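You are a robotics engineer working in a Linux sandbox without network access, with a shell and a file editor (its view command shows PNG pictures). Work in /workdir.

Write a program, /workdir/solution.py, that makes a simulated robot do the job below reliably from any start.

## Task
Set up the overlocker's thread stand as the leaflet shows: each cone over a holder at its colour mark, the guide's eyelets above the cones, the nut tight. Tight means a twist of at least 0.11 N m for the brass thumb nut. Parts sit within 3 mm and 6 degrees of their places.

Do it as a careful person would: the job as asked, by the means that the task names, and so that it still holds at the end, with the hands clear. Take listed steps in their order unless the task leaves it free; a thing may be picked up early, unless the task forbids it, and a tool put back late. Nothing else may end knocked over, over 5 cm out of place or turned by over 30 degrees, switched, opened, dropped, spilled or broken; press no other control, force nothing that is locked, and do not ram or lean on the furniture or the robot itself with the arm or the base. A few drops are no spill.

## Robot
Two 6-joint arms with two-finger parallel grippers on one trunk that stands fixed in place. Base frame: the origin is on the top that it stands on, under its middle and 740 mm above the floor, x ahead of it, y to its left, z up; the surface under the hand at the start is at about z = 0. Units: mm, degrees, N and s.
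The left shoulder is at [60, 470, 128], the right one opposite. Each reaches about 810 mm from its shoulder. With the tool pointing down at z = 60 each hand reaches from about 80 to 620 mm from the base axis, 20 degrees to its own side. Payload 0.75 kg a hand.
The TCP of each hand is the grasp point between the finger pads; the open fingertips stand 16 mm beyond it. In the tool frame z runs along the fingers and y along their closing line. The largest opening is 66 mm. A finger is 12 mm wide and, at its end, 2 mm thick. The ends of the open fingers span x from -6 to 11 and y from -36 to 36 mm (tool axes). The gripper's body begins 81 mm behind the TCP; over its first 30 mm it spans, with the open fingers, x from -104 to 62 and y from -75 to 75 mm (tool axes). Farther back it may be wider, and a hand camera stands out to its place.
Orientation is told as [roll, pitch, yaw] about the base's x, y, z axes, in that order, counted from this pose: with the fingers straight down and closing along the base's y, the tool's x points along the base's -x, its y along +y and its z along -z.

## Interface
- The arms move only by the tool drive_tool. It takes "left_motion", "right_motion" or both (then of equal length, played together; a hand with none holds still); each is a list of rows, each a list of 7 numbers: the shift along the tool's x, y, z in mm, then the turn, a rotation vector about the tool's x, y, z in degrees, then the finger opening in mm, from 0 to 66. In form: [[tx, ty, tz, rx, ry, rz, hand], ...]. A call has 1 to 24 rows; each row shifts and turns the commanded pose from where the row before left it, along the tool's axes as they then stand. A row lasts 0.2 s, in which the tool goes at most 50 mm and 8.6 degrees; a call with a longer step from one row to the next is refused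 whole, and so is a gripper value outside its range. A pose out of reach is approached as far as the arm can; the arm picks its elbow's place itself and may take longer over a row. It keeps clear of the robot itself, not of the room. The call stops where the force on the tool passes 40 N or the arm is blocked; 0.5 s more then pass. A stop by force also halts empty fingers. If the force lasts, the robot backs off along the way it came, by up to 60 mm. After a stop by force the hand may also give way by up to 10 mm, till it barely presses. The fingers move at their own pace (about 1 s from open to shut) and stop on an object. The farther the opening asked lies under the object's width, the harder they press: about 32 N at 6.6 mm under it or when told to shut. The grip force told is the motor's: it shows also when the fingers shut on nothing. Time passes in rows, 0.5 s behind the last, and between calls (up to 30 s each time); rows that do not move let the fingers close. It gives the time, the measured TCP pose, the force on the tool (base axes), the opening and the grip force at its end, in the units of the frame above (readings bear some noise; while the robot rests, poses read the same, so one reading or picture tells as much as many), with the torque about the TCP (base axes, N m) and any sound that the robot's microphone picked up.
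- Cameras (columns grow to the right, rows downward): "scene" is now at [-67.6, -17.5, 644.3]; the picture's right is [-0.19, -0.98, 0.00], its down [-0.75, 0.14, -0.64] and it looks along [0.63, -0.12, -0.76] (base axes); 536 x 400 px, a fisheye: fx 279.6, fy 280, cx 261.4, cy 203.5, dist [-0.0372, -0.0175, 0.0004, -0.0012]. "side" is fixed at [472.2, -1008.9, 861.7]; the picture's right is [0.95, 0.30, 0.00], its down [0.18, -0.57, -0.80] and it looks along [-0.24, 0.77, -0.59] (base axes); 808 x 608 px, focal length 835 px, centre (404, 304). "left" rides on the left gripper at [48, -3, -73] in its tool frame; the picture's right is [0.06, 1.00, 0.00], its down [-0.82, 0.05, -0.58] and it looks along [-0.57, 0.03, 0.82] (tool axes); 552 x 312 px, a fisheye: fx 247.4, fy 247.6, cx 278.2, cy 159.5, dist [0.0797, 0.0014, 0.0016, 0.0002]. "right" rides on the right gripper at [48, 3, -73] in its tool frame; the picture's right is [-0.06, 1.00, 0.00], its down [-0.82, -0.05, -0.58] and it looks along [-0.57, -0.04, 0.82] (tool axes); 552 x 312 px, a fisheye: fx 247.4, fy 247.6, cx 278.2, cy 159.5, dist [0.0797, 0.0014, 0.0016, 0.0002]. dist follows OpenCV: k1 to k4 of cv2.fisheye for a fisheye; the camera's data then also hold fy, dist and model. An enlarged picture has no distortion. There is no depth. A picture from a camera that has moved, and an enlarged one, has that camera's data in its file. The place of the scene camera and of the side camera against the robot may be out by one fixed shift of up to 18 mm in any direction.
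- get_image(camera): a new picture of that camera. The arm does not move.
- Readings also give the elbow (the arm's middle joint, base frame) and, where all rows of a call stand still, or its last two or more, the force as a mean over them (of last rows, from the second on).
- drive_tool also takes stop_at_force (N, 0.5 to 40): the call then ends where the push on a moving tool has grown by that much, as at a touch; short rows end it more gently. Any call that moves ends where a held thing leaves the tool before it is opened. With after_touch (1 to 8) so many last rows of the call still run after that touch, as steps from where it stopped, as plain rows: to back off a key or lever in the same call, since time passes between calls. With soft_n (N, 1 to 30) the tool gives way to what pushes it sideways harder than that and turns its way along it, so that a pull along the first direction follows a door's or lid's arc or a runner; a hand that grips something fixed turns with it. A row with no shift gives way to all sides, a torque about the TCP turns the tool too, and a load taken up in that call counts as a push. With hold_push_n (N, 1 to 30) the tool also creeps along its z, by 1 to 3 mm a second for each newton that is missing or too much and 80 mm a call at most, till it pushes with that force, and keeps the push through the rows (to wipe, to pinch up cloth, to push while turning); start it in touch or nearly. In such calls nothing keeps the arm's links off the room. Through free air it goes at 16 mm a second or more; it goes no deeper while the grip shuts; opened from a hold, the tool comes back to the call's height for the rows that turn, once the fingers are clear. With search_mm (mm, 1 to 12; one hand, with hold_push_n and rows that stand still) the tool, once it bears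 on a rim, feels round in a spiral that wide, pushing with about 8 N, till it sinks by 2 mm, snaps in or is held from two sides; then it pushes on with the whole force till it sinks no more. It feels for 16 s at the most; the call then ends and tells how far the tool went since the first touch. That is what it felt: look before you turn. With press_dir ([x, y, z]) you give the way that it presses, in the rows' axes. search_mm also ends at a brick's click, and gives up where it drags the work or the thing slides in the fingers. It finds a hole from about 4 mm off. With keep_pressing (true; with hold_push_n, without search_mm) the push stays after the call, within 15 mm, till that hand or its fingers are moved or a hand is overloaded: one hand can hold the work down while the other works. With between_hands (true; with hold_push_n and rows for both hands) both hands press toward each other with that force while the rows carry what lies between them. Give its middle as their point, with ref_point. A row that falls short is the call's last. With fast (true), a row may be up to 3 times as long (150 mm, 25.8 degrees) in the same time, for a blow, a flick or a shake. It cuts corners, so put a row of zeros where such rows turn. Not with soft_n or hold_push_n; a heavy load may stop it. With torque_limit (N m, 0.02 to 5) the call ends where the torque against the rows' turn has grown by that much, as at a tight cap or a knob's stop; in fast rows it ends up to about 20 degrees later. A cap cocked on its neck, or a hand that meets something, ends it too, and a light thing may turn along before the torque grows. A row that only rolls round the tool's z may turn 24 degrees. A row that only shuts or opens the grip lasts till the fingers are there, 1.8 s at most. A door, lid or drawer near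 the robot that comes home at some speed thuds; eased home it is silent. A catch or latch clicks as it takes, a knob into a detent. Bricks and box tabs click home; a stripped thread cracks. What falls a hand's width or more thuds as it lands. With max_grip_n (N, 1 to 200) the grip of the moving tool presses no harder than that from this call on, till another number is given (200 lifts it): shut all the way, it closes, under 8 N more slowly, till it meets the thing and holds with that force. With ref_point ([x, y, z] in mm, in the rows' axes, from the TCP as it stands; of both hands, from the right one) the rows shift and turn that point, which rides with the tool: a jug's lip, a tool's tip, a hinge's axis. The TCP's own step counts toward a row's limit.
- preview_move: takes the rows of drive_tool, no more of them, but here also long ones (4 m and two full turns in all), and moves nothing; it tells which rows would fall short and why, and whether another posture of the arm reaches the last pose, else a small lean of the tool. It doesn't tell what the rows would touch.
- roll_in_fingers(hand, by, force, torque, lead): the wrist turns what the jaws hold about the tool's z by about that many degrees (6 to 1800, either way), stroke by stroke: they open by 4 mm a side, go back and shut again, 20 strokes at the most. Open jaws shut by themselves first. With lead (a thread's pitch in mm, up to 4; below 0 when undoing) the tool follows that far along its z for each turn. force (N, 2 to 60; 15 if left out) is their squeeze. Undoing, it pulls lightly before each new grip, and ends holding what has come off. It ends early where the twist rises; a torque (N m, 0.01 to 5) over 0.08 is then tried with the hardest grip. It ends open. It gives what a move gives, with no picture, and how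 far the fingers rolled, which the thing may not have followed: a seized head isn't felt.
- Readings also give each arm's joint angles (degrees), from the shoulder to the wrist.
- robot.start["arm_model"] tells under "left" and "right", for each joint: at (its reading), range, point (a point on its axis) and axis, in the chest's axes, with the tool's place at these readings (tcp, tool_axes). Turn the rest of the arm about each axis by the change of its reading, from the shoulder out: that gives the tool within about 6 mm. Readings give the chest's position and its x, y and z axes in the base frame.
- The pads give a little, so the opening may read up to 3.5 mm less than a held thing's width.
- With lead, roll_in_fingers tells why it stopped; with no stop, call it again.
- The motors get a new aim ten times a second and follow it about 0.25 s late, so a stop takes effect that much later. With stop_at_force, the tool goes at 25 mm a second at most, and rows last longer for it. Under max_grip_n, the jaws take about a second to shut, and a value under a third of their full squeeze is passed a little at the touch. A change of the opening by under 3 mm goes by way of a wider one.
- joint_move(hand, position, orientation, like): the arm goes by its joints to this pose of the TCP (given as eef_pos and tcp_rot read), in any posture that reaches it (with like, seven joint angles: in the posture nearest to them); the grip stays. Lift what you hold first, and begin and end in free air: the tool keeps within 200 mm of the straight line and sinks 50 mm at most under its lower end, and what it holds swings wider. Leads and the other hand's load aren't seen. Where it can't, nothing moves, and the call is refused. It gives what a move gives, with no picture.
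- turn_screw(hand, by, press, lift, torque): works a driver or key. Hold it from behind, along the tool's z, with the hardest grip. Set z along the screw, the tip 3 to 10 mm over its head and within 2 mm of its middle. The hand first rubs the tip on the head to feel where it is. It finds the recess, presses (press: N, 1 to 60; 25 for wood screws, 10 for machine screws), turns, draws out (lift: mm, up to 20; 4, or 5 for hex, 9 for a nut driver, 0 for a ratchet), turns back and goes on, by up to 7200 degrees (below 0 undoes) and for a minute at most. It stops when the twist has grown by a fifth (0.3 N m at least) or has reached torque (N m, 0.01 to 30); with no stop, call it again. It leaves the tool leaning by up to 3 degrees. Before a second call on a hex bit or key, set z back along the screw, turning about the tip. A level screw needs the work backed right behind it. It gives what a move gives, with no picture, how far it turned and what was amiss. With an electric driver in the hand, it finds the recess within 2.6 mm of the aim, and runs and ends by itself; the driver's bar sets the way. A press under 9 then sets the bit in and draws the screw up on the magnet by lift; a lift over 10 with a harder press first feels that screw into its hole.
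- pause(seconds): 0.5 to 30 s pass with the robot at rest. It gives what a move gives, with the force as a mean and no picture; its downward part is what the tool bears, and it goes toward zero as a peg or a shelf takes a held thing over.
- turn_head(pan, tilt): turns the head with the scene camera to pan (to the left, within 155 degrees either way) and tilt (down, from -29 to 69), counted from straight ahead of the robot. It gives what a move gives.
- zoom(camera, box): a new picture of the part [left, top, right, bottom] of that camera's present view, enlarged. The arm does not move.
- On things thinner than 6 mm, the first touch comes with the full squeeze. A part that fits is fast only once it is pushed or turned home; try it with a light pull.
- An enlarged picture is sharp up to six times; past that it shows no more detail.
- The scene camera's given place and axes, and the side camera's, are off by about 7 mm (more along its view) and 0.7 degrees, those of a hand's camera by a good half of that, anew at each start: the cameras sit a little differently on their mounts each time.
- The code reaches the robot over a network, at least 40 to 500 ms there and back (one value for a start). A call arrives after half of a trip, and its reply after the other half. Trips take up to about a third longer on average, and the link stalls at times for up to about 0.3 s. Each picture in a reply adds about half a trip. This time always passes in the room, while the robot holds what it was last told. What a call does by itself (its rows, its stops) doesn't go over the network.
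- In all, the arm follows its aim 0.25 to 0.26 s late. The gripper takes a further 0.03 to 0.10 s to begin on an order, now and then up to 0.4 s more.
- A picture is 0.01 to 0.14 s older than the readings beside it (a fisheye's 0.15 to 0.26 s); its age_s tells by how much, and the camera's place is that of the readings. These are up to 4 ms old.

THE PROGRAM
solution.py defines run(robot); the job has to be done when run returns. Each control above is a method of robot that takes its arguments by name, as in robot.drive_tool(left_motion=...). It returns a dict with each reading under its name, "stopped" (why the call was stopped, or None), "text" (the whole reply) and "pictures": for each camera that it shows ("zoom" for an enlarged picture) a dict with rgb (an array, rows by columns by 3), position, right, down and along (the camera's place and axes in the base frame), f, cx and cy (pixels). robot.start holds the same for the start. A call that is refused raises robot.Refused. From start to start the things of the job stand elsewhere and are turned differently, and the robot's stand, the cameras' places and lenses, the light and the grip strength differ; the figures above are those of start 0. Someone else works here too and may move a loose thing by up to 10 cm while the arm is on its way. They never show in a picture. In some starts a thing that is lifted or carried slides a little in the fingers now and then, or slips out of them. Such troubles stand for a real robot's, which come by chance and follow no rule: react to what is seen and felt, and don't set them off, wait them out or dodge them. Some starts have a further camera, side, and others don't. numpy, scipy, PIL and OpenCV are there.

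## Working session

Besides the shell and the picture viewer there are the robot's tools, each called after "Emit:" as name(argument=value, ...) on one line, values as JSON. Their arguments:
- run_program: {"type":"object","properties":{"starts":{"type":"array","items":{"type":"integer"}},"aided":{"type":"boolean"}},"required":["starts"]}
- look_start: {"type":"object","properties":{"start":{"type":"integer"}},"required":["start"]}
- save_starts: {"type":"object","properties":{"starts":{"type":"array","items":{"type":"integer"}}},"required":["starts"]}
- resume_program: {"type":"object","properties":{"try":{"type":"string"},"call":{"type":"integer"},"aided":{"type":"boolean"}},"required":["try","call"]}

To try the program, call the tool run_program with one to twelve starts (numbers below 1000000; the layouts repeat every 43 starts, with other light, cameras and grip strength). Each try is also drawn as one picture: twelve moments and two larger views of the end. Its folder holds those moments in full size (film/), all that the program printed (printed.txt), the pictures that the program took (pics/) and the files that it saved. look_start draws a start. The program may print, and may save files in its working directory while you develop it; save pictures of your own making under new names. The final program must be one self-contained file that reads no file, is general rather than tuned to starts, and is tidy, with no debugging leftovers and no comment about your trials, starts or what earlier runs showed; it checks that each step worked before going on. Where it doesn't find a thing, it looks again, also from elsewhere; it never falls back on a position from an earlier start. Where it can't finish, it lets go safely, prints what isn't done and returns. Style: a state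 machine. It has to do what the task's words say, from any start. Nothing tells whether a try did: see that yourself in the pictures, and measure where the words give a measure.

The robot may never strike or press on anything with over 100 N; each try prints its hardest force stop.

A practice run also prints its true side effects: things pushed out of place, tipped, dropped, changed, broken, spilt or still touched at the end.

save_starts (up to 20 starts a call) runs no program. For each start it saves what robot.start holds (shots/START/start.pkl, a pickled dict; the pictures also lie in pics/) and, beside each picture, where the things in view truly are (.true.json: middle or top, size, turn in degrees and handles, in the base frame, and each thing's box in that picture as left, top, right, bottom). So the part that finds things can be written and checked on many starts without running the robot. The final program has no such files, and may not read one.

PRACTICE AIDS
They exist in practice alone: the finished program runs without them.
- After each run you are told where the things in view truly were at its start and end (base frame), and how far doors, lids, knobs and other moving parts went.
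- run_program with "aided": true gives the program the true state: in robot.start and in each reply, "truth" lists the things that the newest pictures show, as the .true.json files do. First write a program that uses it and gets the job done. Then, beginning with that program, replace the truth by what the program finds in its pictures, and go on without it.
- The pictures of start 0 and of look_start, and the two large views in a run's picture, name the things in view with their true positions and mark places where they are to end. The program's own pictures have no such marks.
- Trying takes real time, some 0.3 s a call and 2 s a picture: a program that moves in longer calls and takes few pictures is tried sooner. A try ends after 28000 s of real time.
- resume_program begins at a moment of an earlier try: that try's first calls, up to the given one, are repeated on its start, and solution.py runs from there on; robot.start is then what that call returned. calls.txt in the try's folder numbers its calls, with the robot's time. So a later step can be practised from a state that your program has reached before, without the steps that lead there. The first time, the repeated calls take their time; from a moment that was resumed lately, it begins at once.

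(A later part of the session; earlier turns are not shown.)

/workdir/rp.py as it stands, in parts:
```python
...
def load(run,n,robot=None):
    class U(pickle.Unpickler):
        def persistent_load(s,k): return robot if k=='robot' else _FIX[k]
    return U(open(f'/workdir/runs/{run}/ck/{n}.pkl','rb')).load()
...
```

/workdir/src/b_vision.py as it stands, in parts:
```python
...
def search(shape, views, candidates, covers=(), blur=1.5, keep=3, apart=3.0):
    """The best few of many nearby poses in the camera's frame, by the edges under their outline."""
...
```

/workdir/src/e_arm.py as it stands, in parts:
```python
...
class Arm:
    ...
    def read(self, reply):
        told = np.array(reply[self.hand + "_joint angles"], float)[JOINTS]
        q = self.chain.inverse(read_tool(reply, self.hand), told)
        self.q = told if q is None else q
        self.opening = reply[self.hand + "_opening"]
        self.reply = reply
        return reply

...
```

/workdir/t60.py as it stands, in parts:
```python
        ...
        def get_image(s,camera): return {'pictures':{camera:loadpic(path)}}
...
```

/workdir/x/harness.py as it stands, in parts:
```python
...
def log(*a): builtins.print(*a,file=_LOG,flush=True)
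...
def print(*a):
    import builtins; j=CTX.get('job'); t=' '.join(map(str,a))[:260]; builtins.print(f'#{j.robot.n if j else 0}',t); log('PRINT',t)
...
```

View /workdir/v/lv.png

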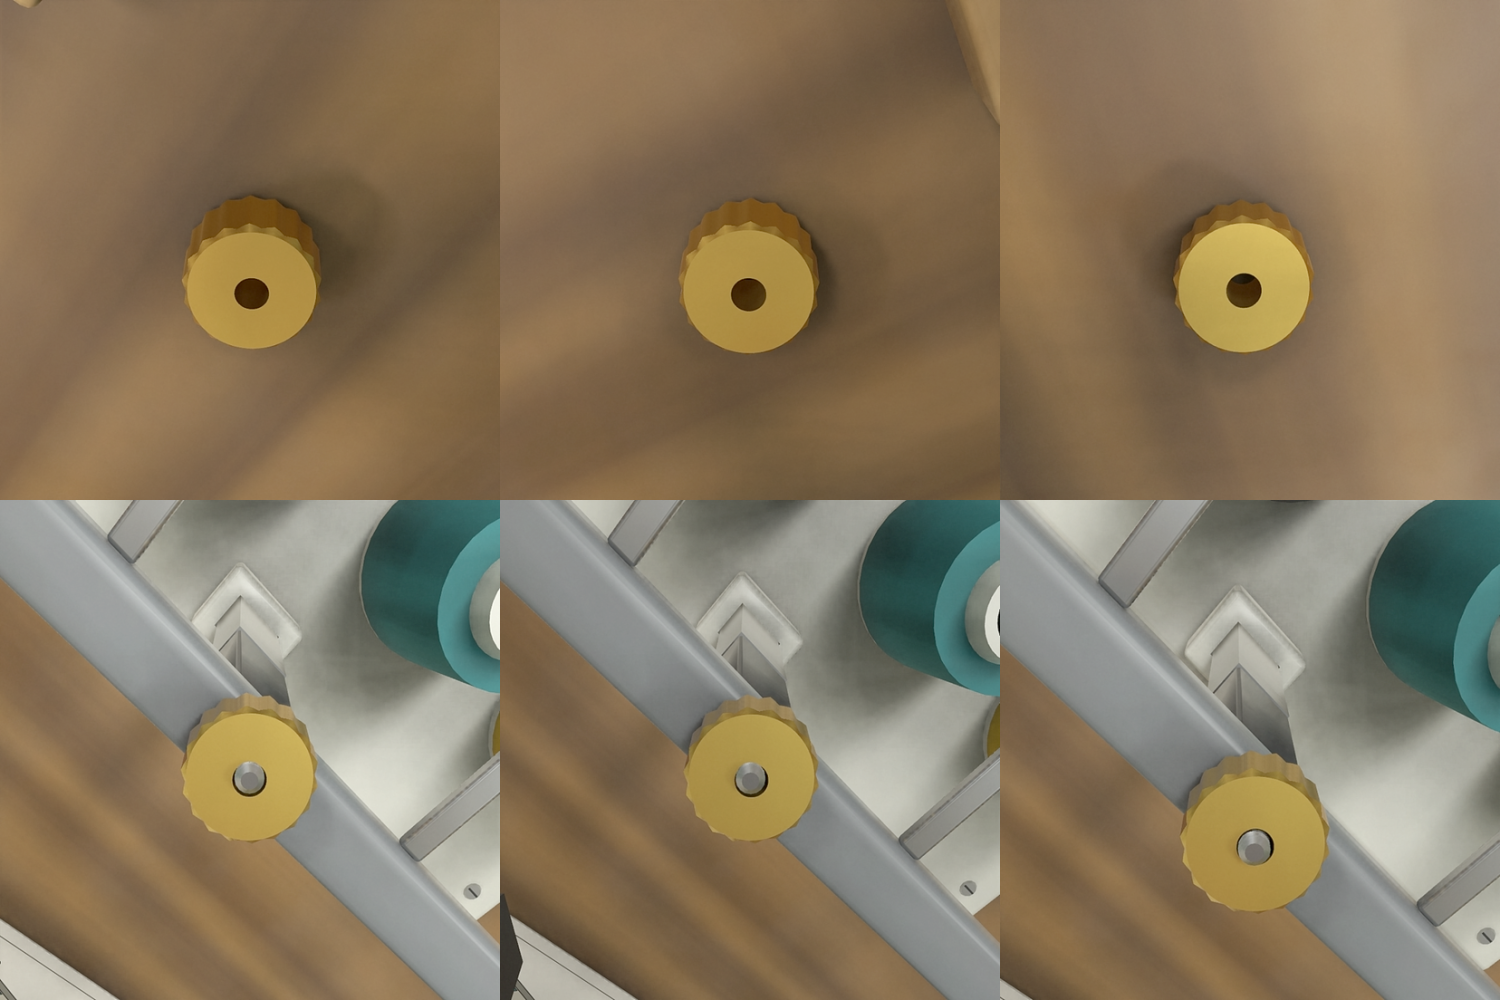

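```bash
cd /workdir; f=$(ls shots/*/*scene.true.json shots/*/pics/*scene.true.json 2>/dev/null | head -1); echo $f; python3 - <<E
import json
d=json.load(open("$f"))
print(type(d), d.keys() if isinstance(d,dict) else len(d))
for t in (d if isinstance(d,list) else d.get('things',[])):
    print(t)
E
cat x/harness.py
```

```text
shots/0/pics/000_scene.true.json
<class 'dict'> dict_keys(['time_s', 'things'])
{'name': 'white cone holder', 'centre': [166.0, 143.0, 20.0], 'size': [46.0, 46.0, 40.0], 'yaw': 92.0, 'tilt': 0, 'foot_top_z': [0.0, 40.0], 'box': [167, 290, 188, 313]}
{'name': 'white cone holder', 'centre': [210.0, 284.0, 20.0], 'size': [46.0, 46.0, 40.0], 'yaw': -92.0, 'tilt': 0, 'foot_top_z': [0.0, 40.0], 'box': [115, 279, 137, 301]}
{'name': 'white cone holder', 'centre': [354.0, 215.0, 20.0], 'size': [46.0, 46.0, 40.0], 'yaw': -85.0, 'tilt': 0, 'foot_top_z': [0.0, 40.0], 'box': [142, 230, 159, 251]}
{'name': 'white cone holder', 'centre': [317.0, 311.0, 20.0], 'size': [46.0, 46.0, 40.0], 'yaw': 98.0, 'tilt': 0, 'foot_top_z': [0.0, 40.0], 'box': [109, 245, 129, 266]}
{'name': 'yellow thread cone', 'centre': [282.0, -354.0, 55.0], 'size': [58.0, 55.0, 110.0], 'yaw': 110.0, 'tilt': 0, 'foot_top_z': [0.0, 110.0], 'box': [346, 205, 373, 242]}
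{'name': 'teal thread cone', 'centre': [144.0, -153.0, 55.0], 'size': [58.0, 55.0, 110.0], 'yaw': 39.0, 'tilt': 0, 'foot_top_z': [0.0, 110.0], 'box': [289, 267, 317, 304]}
{'name': 'black thread cone', 'centre': [141.0, -313.0, 55.0], 'size': [58.0, 55.0, 110.0], 'yaw': -139.0, 'tilt': 0, 'foot_top_z': [0.0, 110.0], 'box': [348, 254, 381, 291]}
{'name': 'red thread cone', 'centre': [386.0, -236.0, 55.0], 'size': [58.0, 55.0, 110.0], 'yaw': -101.0, 'tilt': 0, 'foot_top_z': [0.0, 110.0], 'box': [297, 182, 318, 219]}
{'name': 'silver lower mast', 'centre': [440.0, 335.0, 59.0], 'size': [18.0, 12.0, 110.0], 'yaw': -90.0, 'tilt': 0, 'foot_top_z': [4.0, 114.0], 'box': [102, 200, 118, 222]}
{'name': 'black upper mast', 'centre': [440.0, 265.0, 53.0], 'size': [18.0, 12.0, 99.0], 'yaw': -90.0, 'tilt': 0, 'foot_top_z': [4.0, 103.0], 'box': [126, 198, 139, 219]}
{'name': 'grey thread guide', 'centre': [468.0, -51.0, 7.0], 'size': [260.0, 75.0, 14.0], 'yaw': -95.0, 'tilt': 0, 'foot_top_z': [0.0, 14.0], 'box': [195, 184, 282, 212]}
{'name': 'brass thumb nut', 'centre': [391.0, 53.0, 6.0], 'size': [24.0, 23.0, 12.0], 'yaw': -176.0, 'tilt': 0, 'foot_top_z': [0.0, 12.0], 'box': [202, 218, 211, 227]}
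{'name': 'leaflet', 'centre': [640.0, -93.0, 133.0], 'size': [420.0, 193.0, 265.0], 'yaw': -91.0, 'tilt': 0, 'foot_top_z': [0.0, 265.0], 'box': [164, 80, 312, 188]}


# ---- development harness: logs, checkpoints
import pickle,sys,types,time,os,traceback
np.set_printoptions(precision=2,suppress=True,linewidth=190)
_m=types.ModuleType('sol'); sys.modules['sol']=_m
for _n,_c in list(globals().items()):
    if isinstance(_c,type) and _c.__module__==__name__: _c.__module__='sol'; setattr(_m,_n,_c)
_FIX={n:v for n,v in globals().items() if isinstance(v,(Kind,Shape))}; _FIX.update({'c'+k:v for k,v in CONES.items()})
_FIX.update({f'{n}_lying{i}':f for n,v in _FIX.items() if isinstance(v,PartKind) for i,f in enumerate(v.fallen)})
_FIX.update({'s'+n:v.shape for n,v in _FIX.items() if isinstance(v,Kind)})
_FIX.update({'mate'+k.name:v for k,v in MATES.items()})
_LOG=open('log.txt','w'); _VIEWS=[]; CTX={}
import builtins
def log(*a): builtins.print(*a,file=_LOG,flush=True)
class Counter:
    def __init__(s,r,n=0): s._r,s.n,s.start,s.Refused,s.t=r,n,r.start,r.Refused,0
    def __getattr__(s,k):
        def call(**kw):
            s.n+=1; r=getattr(s._r,k)(**kw); s.t=r.get('time',s.t); s.last=r
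            tx=r.get('text','')
            o=[l[:200] for l in tx.split('\n') if 'ound' in l or 'hear' in l or 'reach' in l]
            if r.get('stopped') or o: log('   !!',s.n,k,r.get('stopped'),o)
            return r
        return call
def _save(job,state):
    ids={id(v):n for n,v in _FIX.items()}
    class P(pickle.Pickler):
        def persistent_id(s,o): return 'robot' if o is job.robot else ids.get(id(o))
    h=job.head; keep=dict(h.__dict__); h.maps={}; h.soft=None; h.view=None; h.news=1.0; h.memory={k:v.astype(np.float16) for k,v in h.memory.items()}
    for a in job.arms: a.lens.rgb=a.lens.tones=None; a.reply={k:v for k,v in a.reply.items() if k not in('pictures','truth')}
    os.makedirs('ck',exist_ok=True); P(open(f'ck/{job.robot.n}.pkl','wb')).dump((job,state)); h.__dict__.update(keep)
def _load(path,robot):
    class U(pickle.Unpickler):
        def persistent_load(s,n): return robot if n=='robot' else _FIX[n]
    return U(open(path,'rb')).load()
def _wrap(cls,name,after,before=None):
    f=getattr(cls,name)
    def g(s,*a,**k):
        b=before(s,*a,**k) if before else None; r=f(s,*a,**k); after(s,r,b,*a,**k); return r
    g.__name__=name; setattr(cls,name,g)
def _found(s,r,b,shape,guess,*a,**k):
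    nm=[n for n,v in _FIX.items() if v is shape][0]
    log(f'   find#{s.arm.robot.n} {nm} {r.support:.2f} n{r.count}',untwist(inv(guess)@r.pose))
    if CTX.get('views'): _VIEWS.append(dict(n=s.arm.robot.n,name=nm,view={**s.view.__dict__,'rgb':s.view.rgb.astype(np.uint8),'tones':None},cam=s.camera,pose=r.pose,guess=guess,mount=s.arm.mount,opening=s.opening,state=CTX['state'],support=r.support))
_wrap(Sight,'find',_found)
_wrap(Sight,'fix_stand',lambda s,r,b,*a:log('   stand',r,untwist(inv(b)@s.camera)),lambda s,*a:s.camera)
_wrap(Sight,'fix_fingers',lambda s,r,b:log('   fingers',r,untwist(inv(s.arm.told_mount)@s.arm.mount)))
def _creep(s,r,b,point,target,gap,tolerance): log(f'   creep {r} calls {s.robot.n-b[0]}',b[1],'->',apply(s.tool,point)-target)
_wrap(Arm,'creep',_creep,lambda s,point,target,**k:(s.robot.n,apply(s.tool,point)-target))
def _pos(s):
    j=CTX['job']; return (untwist(inv(pose([*j.goal[:2,3],0],j.goal[:3,:3]))@s.tool@j.held) if j.held is not None else s.tool[:3,3].round(1))
_wrap(Arm,'lower',lambda s,r,b,d:log(f'   lower {d:.1f}',_pos(s),'F',s.force,'g',s.opening))
_wrap(Arm,'stir',lambda s,r,b,p,rad,ph:log(f'   stir {rad}',_pos(s),'F',s.force))
_wrap(Arm,'move',lambda s,r,b,*c,**k:log(f'   move#{s.robot.n} {s.hand[0]} {len(c)}',c[-1][:3,3].round(),'err',(s.tool-c[-1])[:3,3].round(1),f'slack {s.slack(s.tool):.0f} g {s.opening}'))
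_wrap(Eye,'misses',lambda s,r,b,k,w,c:r and log('   head misses',k.name,w[:2,3]))
def _nm(k): return [n for n,v in _FIX.items() if v is k][0]
_wrap(Eye,'find',lambda s,r,b,k,n,*a:n and log(f'   {s.name} finds#{s.robot.n}',_nm(k),[(round(sp,2),*w[:3,3].round().tolist(),round(yaw_of(w))) for sp,w in r]))
_wrap(Scene,'seek_fallen',lambda s,r,b,e,k,fs,g:log(f'   {e.name} fallen#{e.robot.n}',_nm(k),len(fs),f'{r[0].support:.2f}',*(() if r[0].pose is None else (r[0].pose[:3,3].round(),'axis',r[0].pose[:3,2]))))
_wrap(Eye,'polish',lambda s,r,b,k,g,c:log(f'   polish#{s.robot.n}',g[:3,3].round(),g[:3,2],f'-> {r.support:.2f}',r.pose[:3,3].round(),r.pose[:3,2]))
def _examined(s,r,b,kind,guess,*a,**k):
    if CTX['state']=='check': log(f'   HEAD#{s.robot.n} {kind.name} {r.support:.2f} n{r.count}',untwist(inv((CTX['job'].seat or types.SimpleNamespace(pose=guess)).pose)@r.pose))
    if CTX.get('views'): _VIEWS.append(dict(n=s.robot.n,name='s'+_nm(kind),eye=s.name,cam=s.camera,pose=r.pose,guess=guess,state=CTX['state'],support=r.support))
_wrap(Eye,'examine',_examined)
_wrap(Arm,'wind',lambda s,r,b,t,q:log(f'   wind#{s.robot.n} {r}',(s.tool-t[-1])[:3,3].round(1),s.opening))
Arm.force=property(lambda s:vec(*s.reply[s.hand+'_ft_force']))
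def print(*a):
    import builtins; j=CTX.get('job'); t=' '.join(map(str,a))[:260]; builtins.print(f'#{j.robot.n if j else 0}',t); log('PRINT',t)
def drive_job(job,state,stop=None):
    CTX['job']=job; t0=time.time()
    while state:
        n=state.__name__; CTX['state']=n
        if n in('fetch','tighten','straighten','recover','align','finish','search','choose','centre','check'): _save(job,n)
        g=job.grip
        log(f'#{job.robot.n} t{job.robot.t:.0f} r{time.time()-t0:.0f} {n}',*((_nm(g.kind),g.arm.hand,'lean',g.lean,'turn',round(g.turn),'from',job.part.pose[:3,3].round(),'to',job.goal[:3,3].round(),'' if job.seat else f'RELAY axis {job.part.pose[:3,2]} -> {job.goal[:3,2]} pinch {g.pinch}') if n=='fetch' else ()))
        if n==stop or CTX.get('stop') or time.time()-t0>CTX.get('limit',6000) or sum(job.troubles.values())>CTX.get('most',9): break
        try: state=job.step(state)
        except Exception: print(traceback.format_exc()[-250:]); log(traceback.format_exc()); break
    print('end',f't{job.robot.t:.0f} calls {job.robot.n} seated',sum(p.seat is not None for p in job.scene.parts),'troubles',dict(job.troubles))
    if _VIEWS: pickle.dump(_VIEWS,open('views.pkl','wb'))
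def begin(robot):
    r=Counter(robot)
    if robot.start.get('time',0)>0:
        path=open('/workdir/resume.txt').read().strip(); job,n=_load(path,r); job.troubles.clear(); r.n=int(os.path.basename(path)[:-4]); CTX['job']=job
        if n=='choose' and job.head.view is None: pass
        return job,getattr(job,n)
    job=Job(r); return job,job.prepare
def run(robot):
    CTX['views']=True
    drive_job(*begin(robot))
```

```bash
cd /workdir; cat src/h_plan.py src/i_scene.py
```

```text
# ---------------------------------------------------------------------------------- planning

PINCH = vec(3, 0, 10)       # the middle of the fingertips' pads in the tool's frame
NUT_PINCH = vec(1.5, 0, 10)
HOVER = 14.0                # how far over its mouth a part is held to be looked at
MARGIN = 24.0               # the room that a way should leave round the hand and its load


def lattice(xs, ys, zs, radius):
    return [(x, y, z, radius) for x in xs for y in ys for z in zs]


HAND_BODY = np.array(
    lattice((-14, 0, 14), np.linspace(-72, 72, 11), (-90,), 10)
    + lattice((-28, 28), np.linspace(-28, 28, 5), (-90,), 10)
    + lattice((53,), (0,), (-78,), 14) + lattice((-55, -72, -88), (-12, 12), (-100, -130), 17)
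    + lattice((0,), (0,), (-120, -150, -180, -205), 38), float)
FINGER = np.array(
    lattice((-2, 7), (2,), (13,), 3) + lattice((-3, 7), (5,), (3,), 5)
    + lattice((-4, 6), (8,), (-10,), 8) + lattice((-6, 6), (13,), (-27,), 12)
    + lattice((-6, 6), (15,), (-47, -67), 14), float)
TIP_GRACE = 9.0     # the fingertips may come this much nearer to what lies under them


def hand_balls(opening):
    """Balls (x, y, z, radius) that fill the gripper, in the tool's frame."""
    finger = FINGER + (0, opening / 2, 0, 0)
    return np.r_[finger, finger * (1, -1, 1, 1), HAND_BODY]


def robot_shape(arms):
    """The head's pole and the arms' feet."""
    shape = Shape()
    shape.lathe([(52, 0), (52, 90)], weight=0)
    ends = vec(0, 0, 60), vec(-72, 0, 480)
    shape.hull([end + 30 * level(a) for end in ends for a in range(0, 360, 45)])
    for arm in arms:
        shape.lathe([(104, 0), (104, 15)], arm.chain.shoulder[:2], weight=0)
        shape.lathe([(76, 0), (76, 160)], arm.chain.shoulder[:2], weight=0)
    return shape


class Room:
    """What stands in the way: the table, and shapes at their poses."""

    def __init__(self, things):
        normals, offsets = [UP[None]], [np.zeros(1)]
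        for shape, at in things:
            for n, d in shape.solids:
                normals.append(n @ at[:3, :3].T)
                offsets.append(d + normals[-1] @ at[:3, 3])
        self.firsts = np.cumsum([0] + [len(d) for d in offsets[:-1]])
        self.normals = np.concatenate(normals).astype(np.float32)
        self.offsets = np.concatenate(offsets).astype(np.float32)[:, None]

    def distance(self, points, table=True):
        heights = self.normals @ points.astype(np.float32).T - self.offsets
        return np.maximum.reduceat(heights, self.firsts)[0 if table else 1:].min(0)

    def clearance(self, arm, tool, balls):
        """The least distance to it of the forearm and of balls in the tool's frame."""
        points = np.r_[apply(tool, balls[:, :3]), arm.chain.forearm(tool)]
        points[:2 * len(FINGER), 2] += TIP_GRACE * (balls[:2 * len(FINGER), 2] > -20)
        gaps = self.distance(points) - np.r_[balls[:, 3], 36, 36, 36]
        return min(float(gaps.min()), arm.chain.self_clearance(tool))


def ease(arm, tools, room, balls):
    """How well an arm can take these tool poses: 1 with room to spare, under 0 not at all."""
    score = min(1.0, *(arm.slack(tool) / 20 for tool in tools))
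    for tool in tools:
        if score <= 0:
            return -1.0
        score = min(score, room.clearance(arm, tool, balls) / 12)
    for tool in (tools[0], tools[-1]):
        q = arm.solve(tool) if score > 0 else None
        if q is None:
            return -1.0
        score = min(score, arm.chain.spare(q) / 8, (q[4] - 8) / 12)
    return score


def find_route(arm, goal, room, balls, least_height=0.0):
    """Corners of a low way to a pose that keeps the hand and its load clear of things."""
    start, best = arm.tool, (-math.inf, None)
    lowest = max(least_height, min(start[2, 3], goal[2, 3]))
    # Near its two ends a way may be as tight as the ends themselves are.
    ends = [(end, max(0, MARGIN - room.clearance(arm, end, balls))) for end in (start, goal)]
    for height, pull in itertools.product(lowest + np.arange(0, 260, 20), (0, 50, 110, 180, 400)):
        cost = 0.02 * (height - lowest) + 0.015 * pull
        for first, last in [(pull, 0), (0, pull), (pull, pull)] if pull else [(0, 0)]:
            score = MARGIN - cost
            if score <= best[0]:
                continue
            corners = [arm.drawn_in(shifted(end, UP * max(0, height - end[2, 3])), inward)
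                       for end, inward in ((start, first), (goal, last))] + [goal]
            tools = arm.route([start] + corners, pace=0.6)
            for tool in tools:
                grace = max(tight - 0.3 * norm((tool - end)[:3, 3]) for end, tight in ends)
                score = min(score, room.clearance(arm, tool, balls) + max(grace, 0) - cost)
                if score <= best[0] or arm.slack(tool) < min(2, arm.slack(start) - 1):
                    break
            else:
                best = (score, corners, cost) if arm.can_follow(tools) else best
    if best[1] is None or best[0] + best[2] < 6:
        raise Trouble(f"the {arm.hand} arm has no free way to {goal[:3, 3].round()}")
    return best[1]


def views_of(arms, place, things):
    """Arms with poses from which their cameras look down on a place, the clearest first."""
    room, ring = Room(things), place + [40 * level(a) for a in range(0, 360, 30)]
    views = []
    for arm, askew in itertools.product(arms, (0, 50, -50, 100, -100)):
        for lean in (-20, -5, 10, 25):
            turn = tool_rotation(heading(place - arm.chain.shoulder) + askew, lean) @ arm.mount[:3, :3]
            eye = place - 290 * turn[:, 2]
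            tool = pose(eye, turn) @ inv(arm.mount)
            if ease(arm, [tool], room, hand_balls(OPEN)) > 0.7:
                cost = covered(eye, ring, things).mean() + 0.006 * lean + 0.001 * abs(askew)
                views.append((cost, arm, tool))
                break
    return [view[1:] for view in sorted(views, key=lambda view: view[0])]


class Grip:
    """A way for an arm to hold a part: the tool heads so far off its x, and leans off its axis."""

    def __init__(self, arm, kind, turn, lean, shift=(0, 0, 0)):
        self.arm, self.kind, self.turn, self.lean = arm, kind, turn, lean
        self.pinch, self.pad = kind.pinch + shift, NUT_PINCH if kind is NUT else PINCH
        self.held = pose(self.pad) @ inv(pose(self.pinch, tool_rotation(turn, lean)))
        self.width = kind.width(turn) - kind.taper * shift[2]
        self.opening = min(OPEN, self.width + 22)
        self.standoff = max(55, (kind.height - self.pinch[2]) * math.cos(math.radians(lean)) + 30)

    def tool(self, where):
        """The tool's pose on the part that stands so."""
        return where @ inv(self.held)

    def rate(self, where, room):
        """How well the part can be taken from, or left at, a pose: 1 at best, under 0 not at all."""
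        tool, arm = self.tool(where), self.arm
        tools = [backed(tool, self.standoff), tool, shifted(tool, UP * lift_for(self.kind, where))]
        askew = wrap(heading(tool[:3, 1]) - 90 - heading(tool[:3, 3] - arm.chain.shoulder))
        lean = math.degrees(math.acos(np.clip(-tool[2, 2], -1, 1)))
        cost = lean_cost(self.kind, lean) + 0.0012 * abs(askew)
        cost += 0.004 * np.clip(50 - arm.slack(tool), 0, 50)
        return ease(arm, tools, room, hand_balls(self.opening)) * (1 - cost) * trust_in(self)


def lean_cost(kind, lean):
    return 0.005 * abs(lean) + 0.015 * min(abs(lean), 21) * (kind is NUT)


def trust_in(grip):
    """Less than 1 for a grip that has failed more than once."""
    return 0.7 ** max(0, grip.arm.failures[grip.kind, grip.lean] - 1)


def lift_for(kind, where):
    """How far a part must rise to be clear of its seat, the rack or the table."""
    in_seat = where[2, 2] > 0.7 and kind.seat - 4 < where[2, 3] < kind.mouth + 4
    return kind.mouth + HOVER - where[2, 3] if in_seat else 32.0


class Transfer:
    """A planned move of a part: the grip, and the pose at which the part is to end."""

    def __init__(self, score=0.0, grip=None, goal=None):
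        self.score, self.grip, self.goal = score, grip, goal


def best_heading(arm, kind, where, lean, room, least):
    """For a round part: the score of the best heading of the tool, and that heading."""
    bearing = heading(where[:3, 3] - arm.chain.shoulder)
    best = (least, bearing)
    for askew in (0, 15, -15, 30, -30, 50, -50, 70, -70, 90, -90, 115, -115):
        if best[0] < 1 - lean_cost(kind, lean) - 0.0012 * abs(askew):
            grip = Grip(arm, kind, bearing + askew - yaw_of(where), lean)
            best = max(best, (grip.rate(where, room), bearing + askew))
    return best


def plan_transfer(arms, kind, start, goal, room):
    """The best way for one arm to take a part from start to goal."""
    best = Transfer()
    leans = (0, 4, 8, 12, 16, 21) if kind is NUT else (0, 10, 20, 30, 40, 50)
    for lean, sign, arm in itertools.product(leans, (1, -1), arms):
        if best.score >= 1 - lean_cost(kind, lean):
            break
        radii = [apart(end, pose(arm.chain.shoulder)) for end in (start, goal)]
        backward = lean and (kind.period or min(radii) < 230)
        if max(radii) > 620 + 3.5 * lean or sign < 0 and not backward:
            continue
        lean *= sign
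        if kind.period:
            for grip in (Grip(arm, kind, turn, lean) for turn in kind.turns()):
                score = grip.rate(goal, room)
                if score > best.score and (score := min(score, grip.rate(start, room))) > best.score:
                    best = Transfer(score, grip, goal)
        else:
            score, last = best_heading(arm, kind, goal, lean, room, best.score)
            if score > best.score:
                other, first = best_heading(arm, kind, start, lean, room, best.score)
                if other > best.score:
                    grip = Grip(arm, kind, first - yaw_of(start), lean)
                    best = Transfer(min(score, other), grip, upright(*goal[:3, 3], last - grip.turn))
    return best


def free_spots(kind, start, goal, room):
    """Poses on the table with room round a part, those that lie best between two poses first."""
    yaws = (0, 45, -45, 90, -90) if kind is GUIDE else (yaw_of(goal),)
    outline = kind.outline[kind.outline[:, 2] < 15] * (1, 1, 0)
    spots = []
    for x, y, yaw in itertools.product(range(70, 520, 25), range(-400, 401, 25), yaws):
        spot = upright(x, y, 0, yaw)
        gap = room.distance(apply(spot, outline) + 14 * UP, table=False).min()
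        if gap > 22:
            detour = apart(spot, goal) + 0.5 * apart(spot, start)
            spots.append((detour - 4 * min(gap, 60) + 0.5 * x, spot))
    return [spot for _, spot in sorted(spots, key=lambda pair: pair[0])]


def plan_relay(arms, kind, start, goal, room, later_room):
    """The first of two transfers by way of a free spot; its score is the poorer of the two."""
    best, tried = Transfer(), []
    for spot in free_spots(kind, start, goal, room):
        if apart(spot, start) < 30 or any(np.abs(untwist(inv(t) @ spot)).max() < 40 for t in tried):
            continue
        tried.append(spot)
        second = plan_transfer(arms, kind, spot, goal, later_room)
        if second.score > best.score:
            first = plan_transfer(arms, kind, start, spot, room)
            first.score = min(first.score, second.score)
            best = max(best, first, key=lambda transfer: transfer.score)
        if best.score > 0.85 - 0.01 * len(tried):
            break
    return best


def any_grips(arms, kind, where, room):
    """All grips from above on a part in any pose, with their scores, the best first."""
    floor, itself = apply(where, kind.points)[:, 2].min(), Room([(kind.shape, where)])
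    grips = []
    for turn, lean in itertools.product(kind.turns(), range(-180, 180, 9)):
        _, closing, reaching = (where[:3, :3] @ tool_rotation(turn, lean))[2]
        for shift in kind.shifts if reaching < -0.58 and abs(closing) < 0.45 else ():
            too_low = max(0, floor + 9.5 - apply(where, kind.pinch + shift)[2])
            for grip in (Grip(arm, kind, turn, lean, shift + too_low * where[2, :3]) for arm in arms):
                body = apply(grip.tool(where), HAND_BODY[:, :3])
                if np.all(itself.distance(body, table=False) > HAND_BODY[:, 3] + 4):
                    grips.append((grip.rate(where, room), grip))
    return sorted(grips, key=lambda pair: -pair[0])


def plan_rescue(kind, grips, start, goal, room):
    """The best way, with one of some scored grips, to a free spot: standing, or else lying handily."""
    best, spots = Transfer(), free_spots(kind, goal, start, room)[:150:6]
    for tilt in (0, kind.lying, -kind.lying) if kind.lying else (0,):
        rests = [(score, grip, kind.resting(rot(tool_rotation(grip.turn)[:, 1] * tilt)))
                 for score, grip in grips]
        rests = [(score, grip, rest) for score, grip, rest in rests if grip.tool(rest)[2, 2] < -0.4]
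        for (score, grip, rest), spot, askew in itertools.product(rests[:24], spots, (0, 50, -50)):
            if score <= best.score + 0.02:
                break
            yaw = heading(spot[:3, 3] - grip.arm.chain.shoulder) + askew
            end = upright(*spot[:3, 3], yaw + 90 - heading(grip.tool(rest)[:3, 1])) @ rest
            if room.distance(apply(end, kind.outline), table=False).min() > 18:
                score = min(score, grip.rate(end, room) * (1 - apart(end, start) / 1500))
                if tilt and score > best.score:     # it has to be stood up from there
                    raising = Grip(grip.arm, kind, grip.turn, math.copysign(54, tilt))
                    score = min(score, raising.rate(shifted(end, 4 * UP), room))
                best = max(best, Transfer(score, grip, end), key=lambda transfer: transfer.score)
        if best.score > 0.12:
            break
    return best


class Stroke:
    """A way to turn the nut: the leaning hand swings round the stud, so far to either side."""

    def __init__(self, arm, lean, swing, pinch):
        self.arm, self.kind, self.lean, self.swing, self.pinch = arm, NUT, lean, swing, pinch

    def tool(self, angle, press=0.0):
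        turn = tool_rotation(heading(self.pinch - self.arm.chain.shoulder) + angle, self.lean)
        return pose(self.pinch - press * UP, turn) @ pose(-NUT_PINCH)

    def arc(self, end, step=7.5, press=0.0):
        """Poses from the hand's present heading to an angle."""
        start = wrap(heading(-self.arm.tool[:3, 0]) - heading(self.pinch - self.arm.chain.shoulder))
        angles = np.linspace(start, end, math.ceil(abs(end - start) / step) + 1)
        return [self.tool(angle, press) for angle in angles[1:]]

    def rate(self, room):
        tools = [self.tool(self.swing), backed(self.tool(0), 50), self.tool(-self.swing)]
        spare = min(1.0, *(0.5 + self.arm.slack(tool) / 80 for tool in tools))
        worth = (self.swing + 40 - 0.3 * self.lean) * spare * trust_in(self)
        return max(0, ease(self.arm, tools, room, hand_balls(40))) * worth


def plan_stroke(arms, pinch, room):
    strokes = [Stroke(arm, lean, swing, pinch)
               for arm in arms for lean in (0, 8, 15, 22, 29, 36) for swing in (56, 45, 30, 20)]
    best = max(strokes, key=lambda stroke: stroke.rate(room))
    if best.rate(room) <= 0:
        raise Trouble("the nut is out of reach")
    return best


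# ------------------------------------------------------------------ what is known of the table

STEPS = ([HOLDER], list(CONES.values()), [LOWER], [UPPER], [GUIDE], [NUT])
KINDS = tuple(itertools.chain(*STEPS))


class Part:
    """A loose part: where it is (None while that is unknown), and the seat that it fills."""

    def __init__(self, kind):
        self.kind, self.pose, self.seat = kind, None, None
        self.cleared = False        # it can still be fetched when its turn comes
        self.dropped = False        # it may have fallen over, or onto other things
        self.doubts = 0             # how often it could not be fetched from where it was seen
        self.searches = self.moves = 0
        self.last, self.traces = None, []   # where it last stood, and poses near which it may be

    def lose(self, dropped=False):
        if self.pose is not None:
            self.last, self.traces = None if self.astray() else self.pose, [self.pose]
        self.pose = self.seat = None
        self.cleared, self.dropped = False, self.dropped or dropped

    def doubt(self):
        self.doubts += 1
        self.lose()

    def put(self, where):
        self.pose, self.cleared, self.dropped = where, False, where[2, 2] < 0.99
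        self.doubts, self.searches, self.moves = 0, 0, self.moves + 1

    def place(self, seen):
        self.pose = seen
        if not self.astray():
            self.pose = upright(*seen[:3, 3], yaw_of(seen))

    def astray(self):
        """Whether it has come to rest in another way than standing on the table."""
        known = self.pose is not None
        return known and self.dropped and (self.pose[2, 2] < 0.995 or self.pose[2, 3] > 7)

    def least_support(self):
        """How well a find must fit to be taken for this part."""
        return 0.76 - 0.15 * min(self.searches, 1) + 0.05 * self.doubts


class Seat:
    def __init__(self, kind, where):
        self.kind, self.pose = kind, where
        self.step = next(i for i, kinds in enumerate(STEPS) if kind in kinds)


class Scene:
    """The stand with its seats, the loose parts, and the fixtures that are in the way."""

    def __init__(self, arms, stand, marks):
        self.stand, self.robot_body = stand, (robot_shape(arms), np.eye(4))
        self.fixtures = {PLATE: (PLATE.shape, stand)}
        self.parts = [Part(kind) for kind in (HOLDER,) * 3 + KINDS]
        places = [(HOLDER, PIN_X, y) for y in PIN_YS[::-1]]
        places += [(CONES[tint], PIN_X, y) for tint, y in zip(marks, PIN_YS)]
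        places += [(kind, 0, 0) for kind in (LOWER, UPPER, GUIDE, NUT)]
        self.seats = [Seat(kind, stand @ pose((x, y, kind.seat))) for kind, x, y in places]

    def part_of(self, kind):
        return next(part for part in self.parts if part.kind is kind)

    def open_seats(self):
        return [seat for seat in self.seats if all(part.seat is not seat for part in self.parts)]

    def loose(self, kind):
        return [part for part in self.parts
                if part.kind is kind and part.pose is not None and not part.seat]

    def lost(self, kinds=KINDS):
        return [part for part in self.parts if part.kind in kinds and part.pose is None]

    def things(self, without=None):
        """The shape and pose of all that is on the table."""
        return [*self.fixtures.values()] + [(part.kind.shape, part.pose) for part in self.parts
                                            if part is not without and part.pose is not None]

    def room(self, without=None):
        return Room([self.robot_body] + self.things(without))

    def room_at(self, step):
        """What will be in the way at a step, when the parts before it are in their seats."""
        seated = [(seat.kind.shape, seat.pose) for seat in self.seats if seat.step < step]
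        return Room([self.robot_body, *self.fixtures.values()] + seated)

    def landmark(self, held=None):
        """The plate and the parts that stand firmly on it as one shape, and all other things."""
        shape = Shape().add(PLATE.shape)
        others = [thing for kind, thing in self.fixtures.items() if kind is not PLATE]
        for part in self.parts:
            if part.seat and part.kind not in MATES:
                shape.add(part.kind.shape, (inv(self.stand) @ part.pose)[:3, 3])
            elif part.pose is not None and part is not held:
                others.append((part.kind.shape, part.pose))
        return shape, others

    def free(self, places):
        """Those of the places on the table that no known thing stands on."""
        room = self.room()
        return np.concatenate([some[room.distance(some + 5 * UP, table=False) > 2]
                               for some in np.array_split(places, 1 + len(places) // 5000)])

    def floor(self, places):
        """The places on the table, or on the plate where that covers it."""
        off = np.abs(apply(inv(self.stand), places) - PLATE_MIDDLE)
        return np.c_[places[:, :2], PLATE_TOP * np.all(off[:, :2] < PLATE_SIZE[:2] / 2, 1)]

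    def verify(self, eye):
        """Forgets the places of the loose parts that a camera does not see there any more."""
        for part in self.parts:
            standing = part in self.loose(part.kind) and not part.astray()
            if standing and eye.misses(part.kind, part.pose, self.things(part)):
                part.lose()

    def seek(self, eye, thorough=False):
        """Looks in a camera's view for all that has no known place."""
        for kind, shape in ((LEAFLET, LEAFLET.shape), (RACK, EMPTY_RACK)):
            for _, where in eye.find(kind, int(kind not in self.fixtures), self.free, []):
                self.fixtures[kind] = shape, where
                for mast in self.lost(IN_RACK) if kind is RACK else ():
                    mast.pose = where @ IN_RACK[mast.kind]
        for kind in KINDS:
            lost = self.lost([kind])
            finds = eye.find(kind, len(lost), self.free, [self.robot_body] + self.things(),
                             [part.last for part in lost if part.last is not None])
            for part, (support, where) in itertools.zip_longest(lost, finds, fillvalue=(0, None)):
                if support < 0.9 and (part.dropped or thorough):
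                    fallen = self.seek_fallen(eye, kind, kind.fallen[:2], self.floor)[0]
                    if fallen.support > max(support, part.least_support() + 0.12):
                        support, where, part.dropped = fallen.support, fallen.pose, True
                    elif fallen.support > 0.25:
                        part.traces.append(fallen.pose)
                if support > part.least_support():
                    part.pose = where

    def seek_near(self, eye, part, place):
        """Looks in a view from close by for a part that rests in any way near a place."""
        def ground(places):
            return self.floor(places[np.linalg.norm((places - place)[:, :2], axis=1) < 150])

        fits = self.seek_fallen(eye, part.kind, part.kind.fallen, ground)
        seen = fits[0]
        for rough in fits[:-1]:
            if seen.support < 0.85:
                fine = self.resting(part.kind, eye.polish(part.kind, rough.pose, self.things()))
                seen = fine if fine.support > 0.85 else seen
        if seen.support > part.least_support():
            part.dropped = True
            part.place(seen.pose)

    def seek_fallen(self, eye, kind, forms, ground):
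        """Fits of a fallen part that owe no edges to the known parts, from the best to a blank."""
        known = [self.robot_body] + self.things()[len(self.fixtures):]
        masks = [(Silhouette().add(shape, edges=False), at) for shape, at in known]
        fits = []
        for seen in eye.find_fallen(kind, forms, ground, masks + [*self.fixtures.values()]):
            fits.append(self.resting(kind, seen))
            if fits[-1].support > 0.93:
                break
        return sorted(fits, key=lambda f: -f.support) + [Fit(None)]

    def resting(self, kind, seen):
        """The fit of a part, with less support if it floats or lies within other things."""
        gap = abs(self.room().distance(apply(seen.pose, kind.outline)).min())
        return Fit(seen.pose, seen.support * np.interp(gap, (5, 20), (1, 0.6)))
```

```bash
cd /workdir; cp solution.py v/solution_keep.py; cat > solution.py <<'E'
def run(robot):
    r = robot.get_image(camera="scene")
    for t in r.get("truth", {}).get("things", []) if isinstance(r.get("truth"), dict) else r.get("truth", []):
        if "nut" in t["name"]:
            print(t)
E
sed -n 232,240p runs/053_start184/calls.txt | cut -c1-160
```

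```text
232 385.6 s drive_tool
233 390.6 s drive_tool
234 391.8 s turn_head
235 392.1 s get_image
236 392.7 s zoom
237 394.5 s zoom
238 397.3 s joint_move
239 403.1 s drive_tool
240 404.1 s drive_tool
```

Emit:
resume_program(try="053_start184", call=237, aided=true)

```text
start 184: the program ran to its end; ended at 395 s after 1 calls; force stops 0; side effects: none; picture: runs/054_start184/film.png
truly, at the start (base frame, mm): white cone holder middle [218.0, 81.0, 20.0], turned -142.0 degrees; white cone holder middle [222.0, 243.0, 20.0], turned -148.0 degrees; white cone holder middle [296.0, 91.0, 20.0], turned 3.0 degrees; white cone holder middle [333.0, 247.0, 20.0], turned -48.0 degrees; yellow thread cone middle [499.0, -540.0, 55.0], turned 42.0 degrees; teal thread cone middle [217.0, -360.0, 55.0], turned 55.0 degrees; black thread cone middle [202.0, -510.0, 55.0], turned -110.0 degrees; red thread cone middle [377.0, -431.0, 55.0], turned 118.0 degrees; silver lower mast middle [440.0, 185.0, 59.0], turned -90.0 degrees; black upper mast middle [440.0, 115.0, 53.0], turned -90.0 degrees; grey thread guide middle [449.0, -220.0, 7.0], turned -82.0 degrees; brass thumb nut middle [512.0, 65.0, 6.0], turned -43.0 degrees; leaflet middle [633.0, -241.0, 133.0], turned -87.0 degrees
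truly, at the end (base frame, mm): white cone holder middle [295.0, -267.0, 36.0], turned -161.0 degrees; white cone holder middle [295.0, -33.0, 36.0], turned -158.0 degrees; white cone holder middle [295.0, -189.0, 36.0], turned -15.0 degrees; white cone holder middle [296.0, -111.0, 36.0], turned -77.0 degrees; yellow thread cone middle [499.0, -540.0, 55.0], turned 42.0 degrees; teal thread cone middle [217.0, -360.0, 55.0], turned 55.0 degrees; black thread cone middle [202.0, -510.0, 55.0], turned -110.0 degrees; red thread cone middle [377.0, -431.0, 55.0], turned 118.0 degrees; silver lower mast middle [440.0, 185.0, 59.0], turned -90.0 degrees; black upper mast middle [440.0, 115.0, 53.0], turned -90.0 degrees; grey thread guide middle [449.0, -220.0, 7.0], turned -82.0 degrees; brass thumb nut middle [472.0, 41.0, 6.0], turned -60.0 degrees
{'name': 'brass thumb nut', 'centre': [472.0, 41.0, 6.0], 'size': [24.0, 23.0, 12.0], 'yaw': -60.0, 'tilt': 180, 'foot_top_z': [0.0, 12.0]}
```

```bash
cd /workdir; cp v/solution_keep.py solution.py; cat > t86.py <<'E'
import glob,re,numpy as np
rows=[]
for f in sorted(glob.glob('runs/0[345]*/log.txt')):
    L=open(f).read().split('\n'); last=None
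    for i,l in enumerate(L):
        if l.startswith('   lower'): last=l
        if l.endswith(' check') and i+1<len(L) and 'sNUT' in L[i+1]:
            v=[float(x) for x in re.search(r'\[(.*?)\]',L[i+1]).group(1).split()]
            w=[float(x) for x in re.search(r'\[(.*?)\]',last).group(1).split()]
            rows.append((v[2],w[2],float(L[i+1].split()[2]),f,sum('wind' in x for x in L)))
rows.sort()
for r in rows[:14]+rows[-4:]: print(r)
a=np.array([r[:2] for r in rows]); print(len(a),a.mean(0),a.std(0))
print(np.bincount([r[4] for r in rows]))
E
python3 t86.py; sed -n 1,200p src/b_vision.py
```

```text
(-5.29, 194.62, 0.81, 'runs/036_start24/log.txt', 45)
(-3.61, 192.82, 0.81, 'runs/053_start184/log.txt', 45)
(-3.14, 192.23, 0.77, 'runs/053_start184/log.txt', 45)
(-3.14, 196.36, 0.86, 'runs/050_start158/log.txt', 45)
(-2.46, 193.77, 0.81, 'runs/047_start136/log.txt', 22)
(-1.9, 193.55, 0.87, 'runs/053_start189/log.txt', 21)
(-1.84, 195.1, 0.69, 'runs/036_start24/log.txt', 45)
(-1.27, 194.18, 0.74, 'runs/050_start176/log.txt', 22)
(-1.19, 19.9, 0.28, 'runs/036_start24/log.txt', 45)
(-1.11, 193.83, 0.82, 'runs/040_start89/log.txt', 21)
(-1.08, 194.55, 0.87, 'runs/050_start156/log.txt', 21)
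(-1.0, 193.84, 0.85, 'runs/034_start11/log.txt', 22)
(-0.95, 194.03, 0.84, 'runs/040_start92/log.txt', 22)
(-0.94, 194.61, 0.87, 'runs/047_start146/log.txt', 22)
(0.91, 195.43, 0.82, 'runs/040_start102/log.txt', 21)
(0.92, 195.36, 0.86, 'runs/047_start137/log.txt', 21)
(1.01, 195.51, 0.89, 'runs/040_start101/log.txt', 22)
(1.26, 194.78, 0.78, 'runs/040_start99/log.txt', 22)
73 [ -0.39109589 184.82863014] [ 1.09457512 41.11634573]
[ 2  0  0  0  0  0  0  0  0  0  0  0  0  0  0  0  1  0  0  0  0 31 30  3
  0  0  0  0  0  0  0  0  0  0  0  0  0  0  0  0  0  0  0  0  0  6]
# ------------------------------------------------------------------------------------ vision

BRIGHT, EITHER, DARK = 1, 0, -1     # how the inner side of an edge looks against the outer


class View:
    """A picture with its lens. Its frame has x to the right, y down and z along the view."""

    def __init__(self, picture):
        self.rgb = np.asarray(picture["rgb"], np.float32)
        self.size = vec(self.rgb.shape[1], self.rgb.shape[0])
        self.f = vec(picture["f"], picture.get("fy", picture["f"]))
        self.dist = picture["dist"] if picture.get("model") == "fisheye" else None
        self.centre = vec(picture["cx"], picture["cy"]) - 0.5
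        axes = np.array([picture["right"], picture["down"], picture["along"]], float).T
        self.pose = pose(picture["position"], Rotation.from_matrix(axes).as_matrix())
        self.tones = cv2.GaussianBlur(self.rgb, (0, 0), 0.7) + 24.0

    def _bend(self, angle):
        return angle * (1 + sum(k * angle ** (2 * i + 2) for i, k in enumerate(self.dist)))

    def project(self, points):
        flat, depth = points[..., :2], points[..., 2:]
        if self.dist is None:
            return self.centre + self.f * flat / np.maximum(depth, 1e-3)
        radius = np.maximum(np.linalg.norm(flat, axis=-1, keepdims=True), 1e-9)
        angle = np.minimum(np.arctan2(radius, depth), 1.45)
        return self.centre + self.f * flat / radius * self._bend(angle)

    def rays(self, pixels):
        flat = (np.asarray(pixels, float) - self.centre) / self.f
        if self.dist is not None:
            radius = np.maximum(np.linalg.norm(flat, axis=-1, keepdims=True), 1e-9)
            table = np.linspace(0, 1.4, 1400)
            flat = flat / radius * np.tan(np.interp(radius, self._bend(table), table))
        return unit(np.concatenate([flat, np.ones_like(flat[..., :1])], -1))

    def contains(self, pixels, border=3.0):
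        inside = np.all((pixels > border) & (pixels < self.size - 1 - border), axis=-1)
        if self.dist is not None:
            inside &= np.linalg.norm(pixels - self.centre, axis=-1) < 0.5 * self.size[0] - border
        return inside

    def showing(self, share):
        """The same view, whose only edges are those of a map of shares from 0 to 1."""
        view = copy.copy(self)
        view.tones = np.dstack([50 + 200 * cv2.GaussianBlur(np.float32(share), (0, 0), 2)] * 3)
        return view

    @staticmethod
    def sample(image, pixels):
        grid = pixels.reshape(-1, pixels.shape[-2], 2).astype(np.float32)
        out = cv2.remap(image, grid, None, cv2.INTER_LINEAR, borderMode=cv2.BORDER_REPLICATE)
        return out.reshape(pixels.shape[:-1] + image.shape[2:])


class Shape:
    """The visible edges of a rigid part, and the convex solids with which it hides things."""

    def __init__(self, step=2.0):
        self.step = step
        self.straight = []      # point, tangent, normal a, normal b, rounding, tone, crease, weight
        self.lathes = []
        self.solids = []        # plane normals and offsets
        self._table = None

    def line(self, a, b, face_a, face_b, rounding=0.0, tone=EITHER, crease=True, weight=1.0):
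        a, b = np.array(a, float), np.array(b, float)
        count = max(2, round(norm(b - a) / self.step - 0.26))
        for t in (np.arange(count) + 0.5) / count:
            self.straight.append(np.r_[a + t * (b - a), unit(b - a), face_a, face_b,
                                       rounding, tone, crease, weight])

    def rectangle(self, centre, size, tone, weight=1.0):
        """The outline of a mark or a hole on a face that looks up."""
        for side, along, half, span in ((X_AXIS, Y_AXIS, size[0] / 2, size[1] / 2),
                                        (Y_AXIS, X_AXIS, size[1] / 2, size[0] / 2)):
            for out in (side, -side):
                middle, reach = np.array(centre, float) + out * half, along * (span - 0.5)
                self.line(middle - reach, middle + reach, UP, UP + 1e-3 * out, 0, tone, True, weight)

    def box(self, centre, size, rounding=0.0, tone=EITHER, crease=False, weight=1.0, foot=True):
        centre, half = np.array(centre, float), np.array(size, float) / 2
        axes = np.eye(3)
        normals = unit(np.array([n for n in itertools.product((-1, 0, 1), repeat=3)
                                 if 0 < np.count_nonzero(n) <= 1 + (rounding > 0)], float))
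        self.solid(normals, normals @ centre + np.abs(normals) @ (half - rounding) + rounding)
        for i, j, k in ((2, 0, 1), (2, 1, 0), (0, 1, 2)):
            for si, sj in itertools.product((1, -1), repeat=2):
                if weight and (foot or i != 2 or si > 0):
                    a, b = si * axes[i], sj * axes[j]
                    middle = centre + a * (half[i] - rounding) + b * (half[j] - rounding)
                    reach = axes[k] * (half[k] - max(rounding, 0.5))
                    self.line(middle - reach, middle + reach, a, b, rounding, tone, crease, weight)

    def lathe(self, profile, at=(0, 0), tone=EITHER, creases=None, weight=1.0, solid=True):
        """A convex body of revolution: (radius, height) from the foot up.

        creases gives, for a corner of the profile, the tone of the face over it against the one
        under it."""
        profile, at = np.array(profile, float), vec(*at, 0)
        along = np.diff(profile, axis=0)
        normals = np.r_[[[0, -1]], unit(np.c_[along[:, 1], -along[:, 0]]), [[0, 1]]]
        if weight:
            self.lathes.append((profile, normals, at, tone, creases or {}, weight))
        if solid:
            ring = np.array([level(a) for a in range(0, 360, 20)])
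            planes = [[-UP, UP]] + [ring * n[0] + UP * n[1] for n in normals[1:-1]]
            offsets = [[-profile[0, 1], profile[-1, 1]]]
            offsets += [np.full(len(ring), n @ p) for n, p in zip(normals[1:-1], profile)]
            planes = np.concatenate(planes)
            self.solid(planes, np.concatenate(offsets) + planes @ at)

    def circle(self, centre, radius, tone, weight=1.0):
        """The rim of a hole or a spot on a face that looks up."""
        count = max(12, round(2 * math.pi * radius / self.step - 0.26))
        for angle in np.arange(count) * 360 / count:
            out = level(angle)
            self.straight.append(np.r_[centre + radius * out, np.cross(UP, out), UP,
                                       UP + 1e-3 * out, 0, tone, True, weight])

    def hull(self, points):
        planes = np.unique(ConvexHull(points).equations.round(5), axis=0)
        self.solid(planes[:, :3], -planes[:, 3])

    def solid(self, normals, offsets):
        self.solids.append((np.array(normals, float), np.array(offsets, float)))

    def add(self, other, shift=(0, 0, 0), edges=True):
        shift = np.array(shift, float)
        self.solids += [(n, d + n @ shift) for n, d in other.solids]
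        if edges:
            self.straight += [np.r_[row[:3] + shift, row[3:]] for row in other.straight]
            self.lathes += [(p, n, at + shift, *rest) for p, n, at, *rest in other.lathes]
        self._table = None
        return self

    def edges(self, eye):
        """Rows of point, tangent, outward direction, tone and weight (0 where no edge shows)."""
        rows = [self._straight_edges(eye)] if self.straight else []
        for lathe in self.lathes:
            rows += self._lathe_edges(eye, *lathe)
        return np.concatenate(rows)

    def _straight_edges(self, eye):
        if self._table is None:
            self._table = np.array(self.straight)
        point, tangent, a, b, rest = np.split(self._table, [3, 6, 9, 12], axis=1)
        rounding, tone, crease, weight = rest.T
        sight = unit(eye - point)
        sees_a, sees_b = np.sum(sight * a, 1) > 0, np.sum(sight * b, 1) > 0
        outline = sees_a != sees_b
        across = unit(np.cross(tangent, sight))
        across *= np.sign(np.sum(across * (a + b), 1))[:, None]
        out = np.where(outline[:, None], across, unit(b - a))
        point = point + rounding[:, None] * np.where(outline[:, None], across, unit(a + b))
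        facing = np.minimum(np.sum(sight * a, 1), np.sum(sight * b, 1)) > 0.15
        tone = np.where(outline | (np.sum(a * b, 1) > 0.9), tone, EITHER)
        return np.c_[point, tangent, out, tone, weight * (outline | (facing & (crease > 0)))]

    def _lathe_edges(self, eye, profile, normals, at, tone, creases, weight):
        eye, rows = eye - at, []
        for i, (radius, height) in enumerate(profile):
            angles = np.linspace(0, 2 * np.pi, max(12, round(6.3 * radius / self.step)), False)
            ring = np.c_[np.cos(angles), np.sin(angles), 0 * angles]
            point = radius * ring + height * UP
            under, over = (ring * n[0] + UP * n[1] for n in normals[i:i + 2])
            sight = unit(eye - point)
            low, high = np.sum(sight * under, 1), np.sum(sight * over, 1)
            outline = (low > 0) != (high > 0)
            crease = (low > 0.05) & (high > 0.05) & (i in creases)
            rows.append(np.c_[point + at, np.cross(UP, ring),
                              np.where(outline[:, None], under + over, under - over),
                              np.where(outline, tone, creases.get(i, EITHER)),
                              weight * (outline | crease)])
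        for low, high, (out, up) in zip(profile, profile[1:], normals[1:]):
            cosine = (out * low[0] - up * (eye[2] - low[1])) / (out * norm(eye[:2]) + 1e-9)
            count = max(1, round(norm(high - low) / self.step - 0.26))
            line = low + np.outer((np.arange(count) + 0.5) / count, high - low)
            for side in (1, -1):
                ring = level(heading(eye) + side * math.degrees(math.acos(np.clip(cosine, -1, 1))))
                rest = np.r_[out * UP - up * ring, out * ring + up * UP, tone,
                             weight * (abs(cosine) < 0.99)]
                rows.append(np.c_[np.outer(line[:, 0], ring) + np.outer(line[:, 1], UP) + at,
                                  np.tile(rest, (count, 1))])
        return rows

    def hides(self, eye, points, margin):
        """Which points lie behind this shape, grown by margin, for an eye (all in its frame)."""
        hidden = np.zeros(len(points), bool)
        for normals, offsets in self.solids:
            start = normals @ eye - offsets - margin
            rate = (points - eye) @ normals.T
            cross = -start / np.where(np.abs(rate) < 1e-9, 1e-9, rate)
            enter = np.where(rate < 0, cross, 0).max(1)
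            leave = np.where(rate >= 0, cross, 1).min(1)
            hidden |= enter < np.minimum(leave, 1)
        return hidden
```

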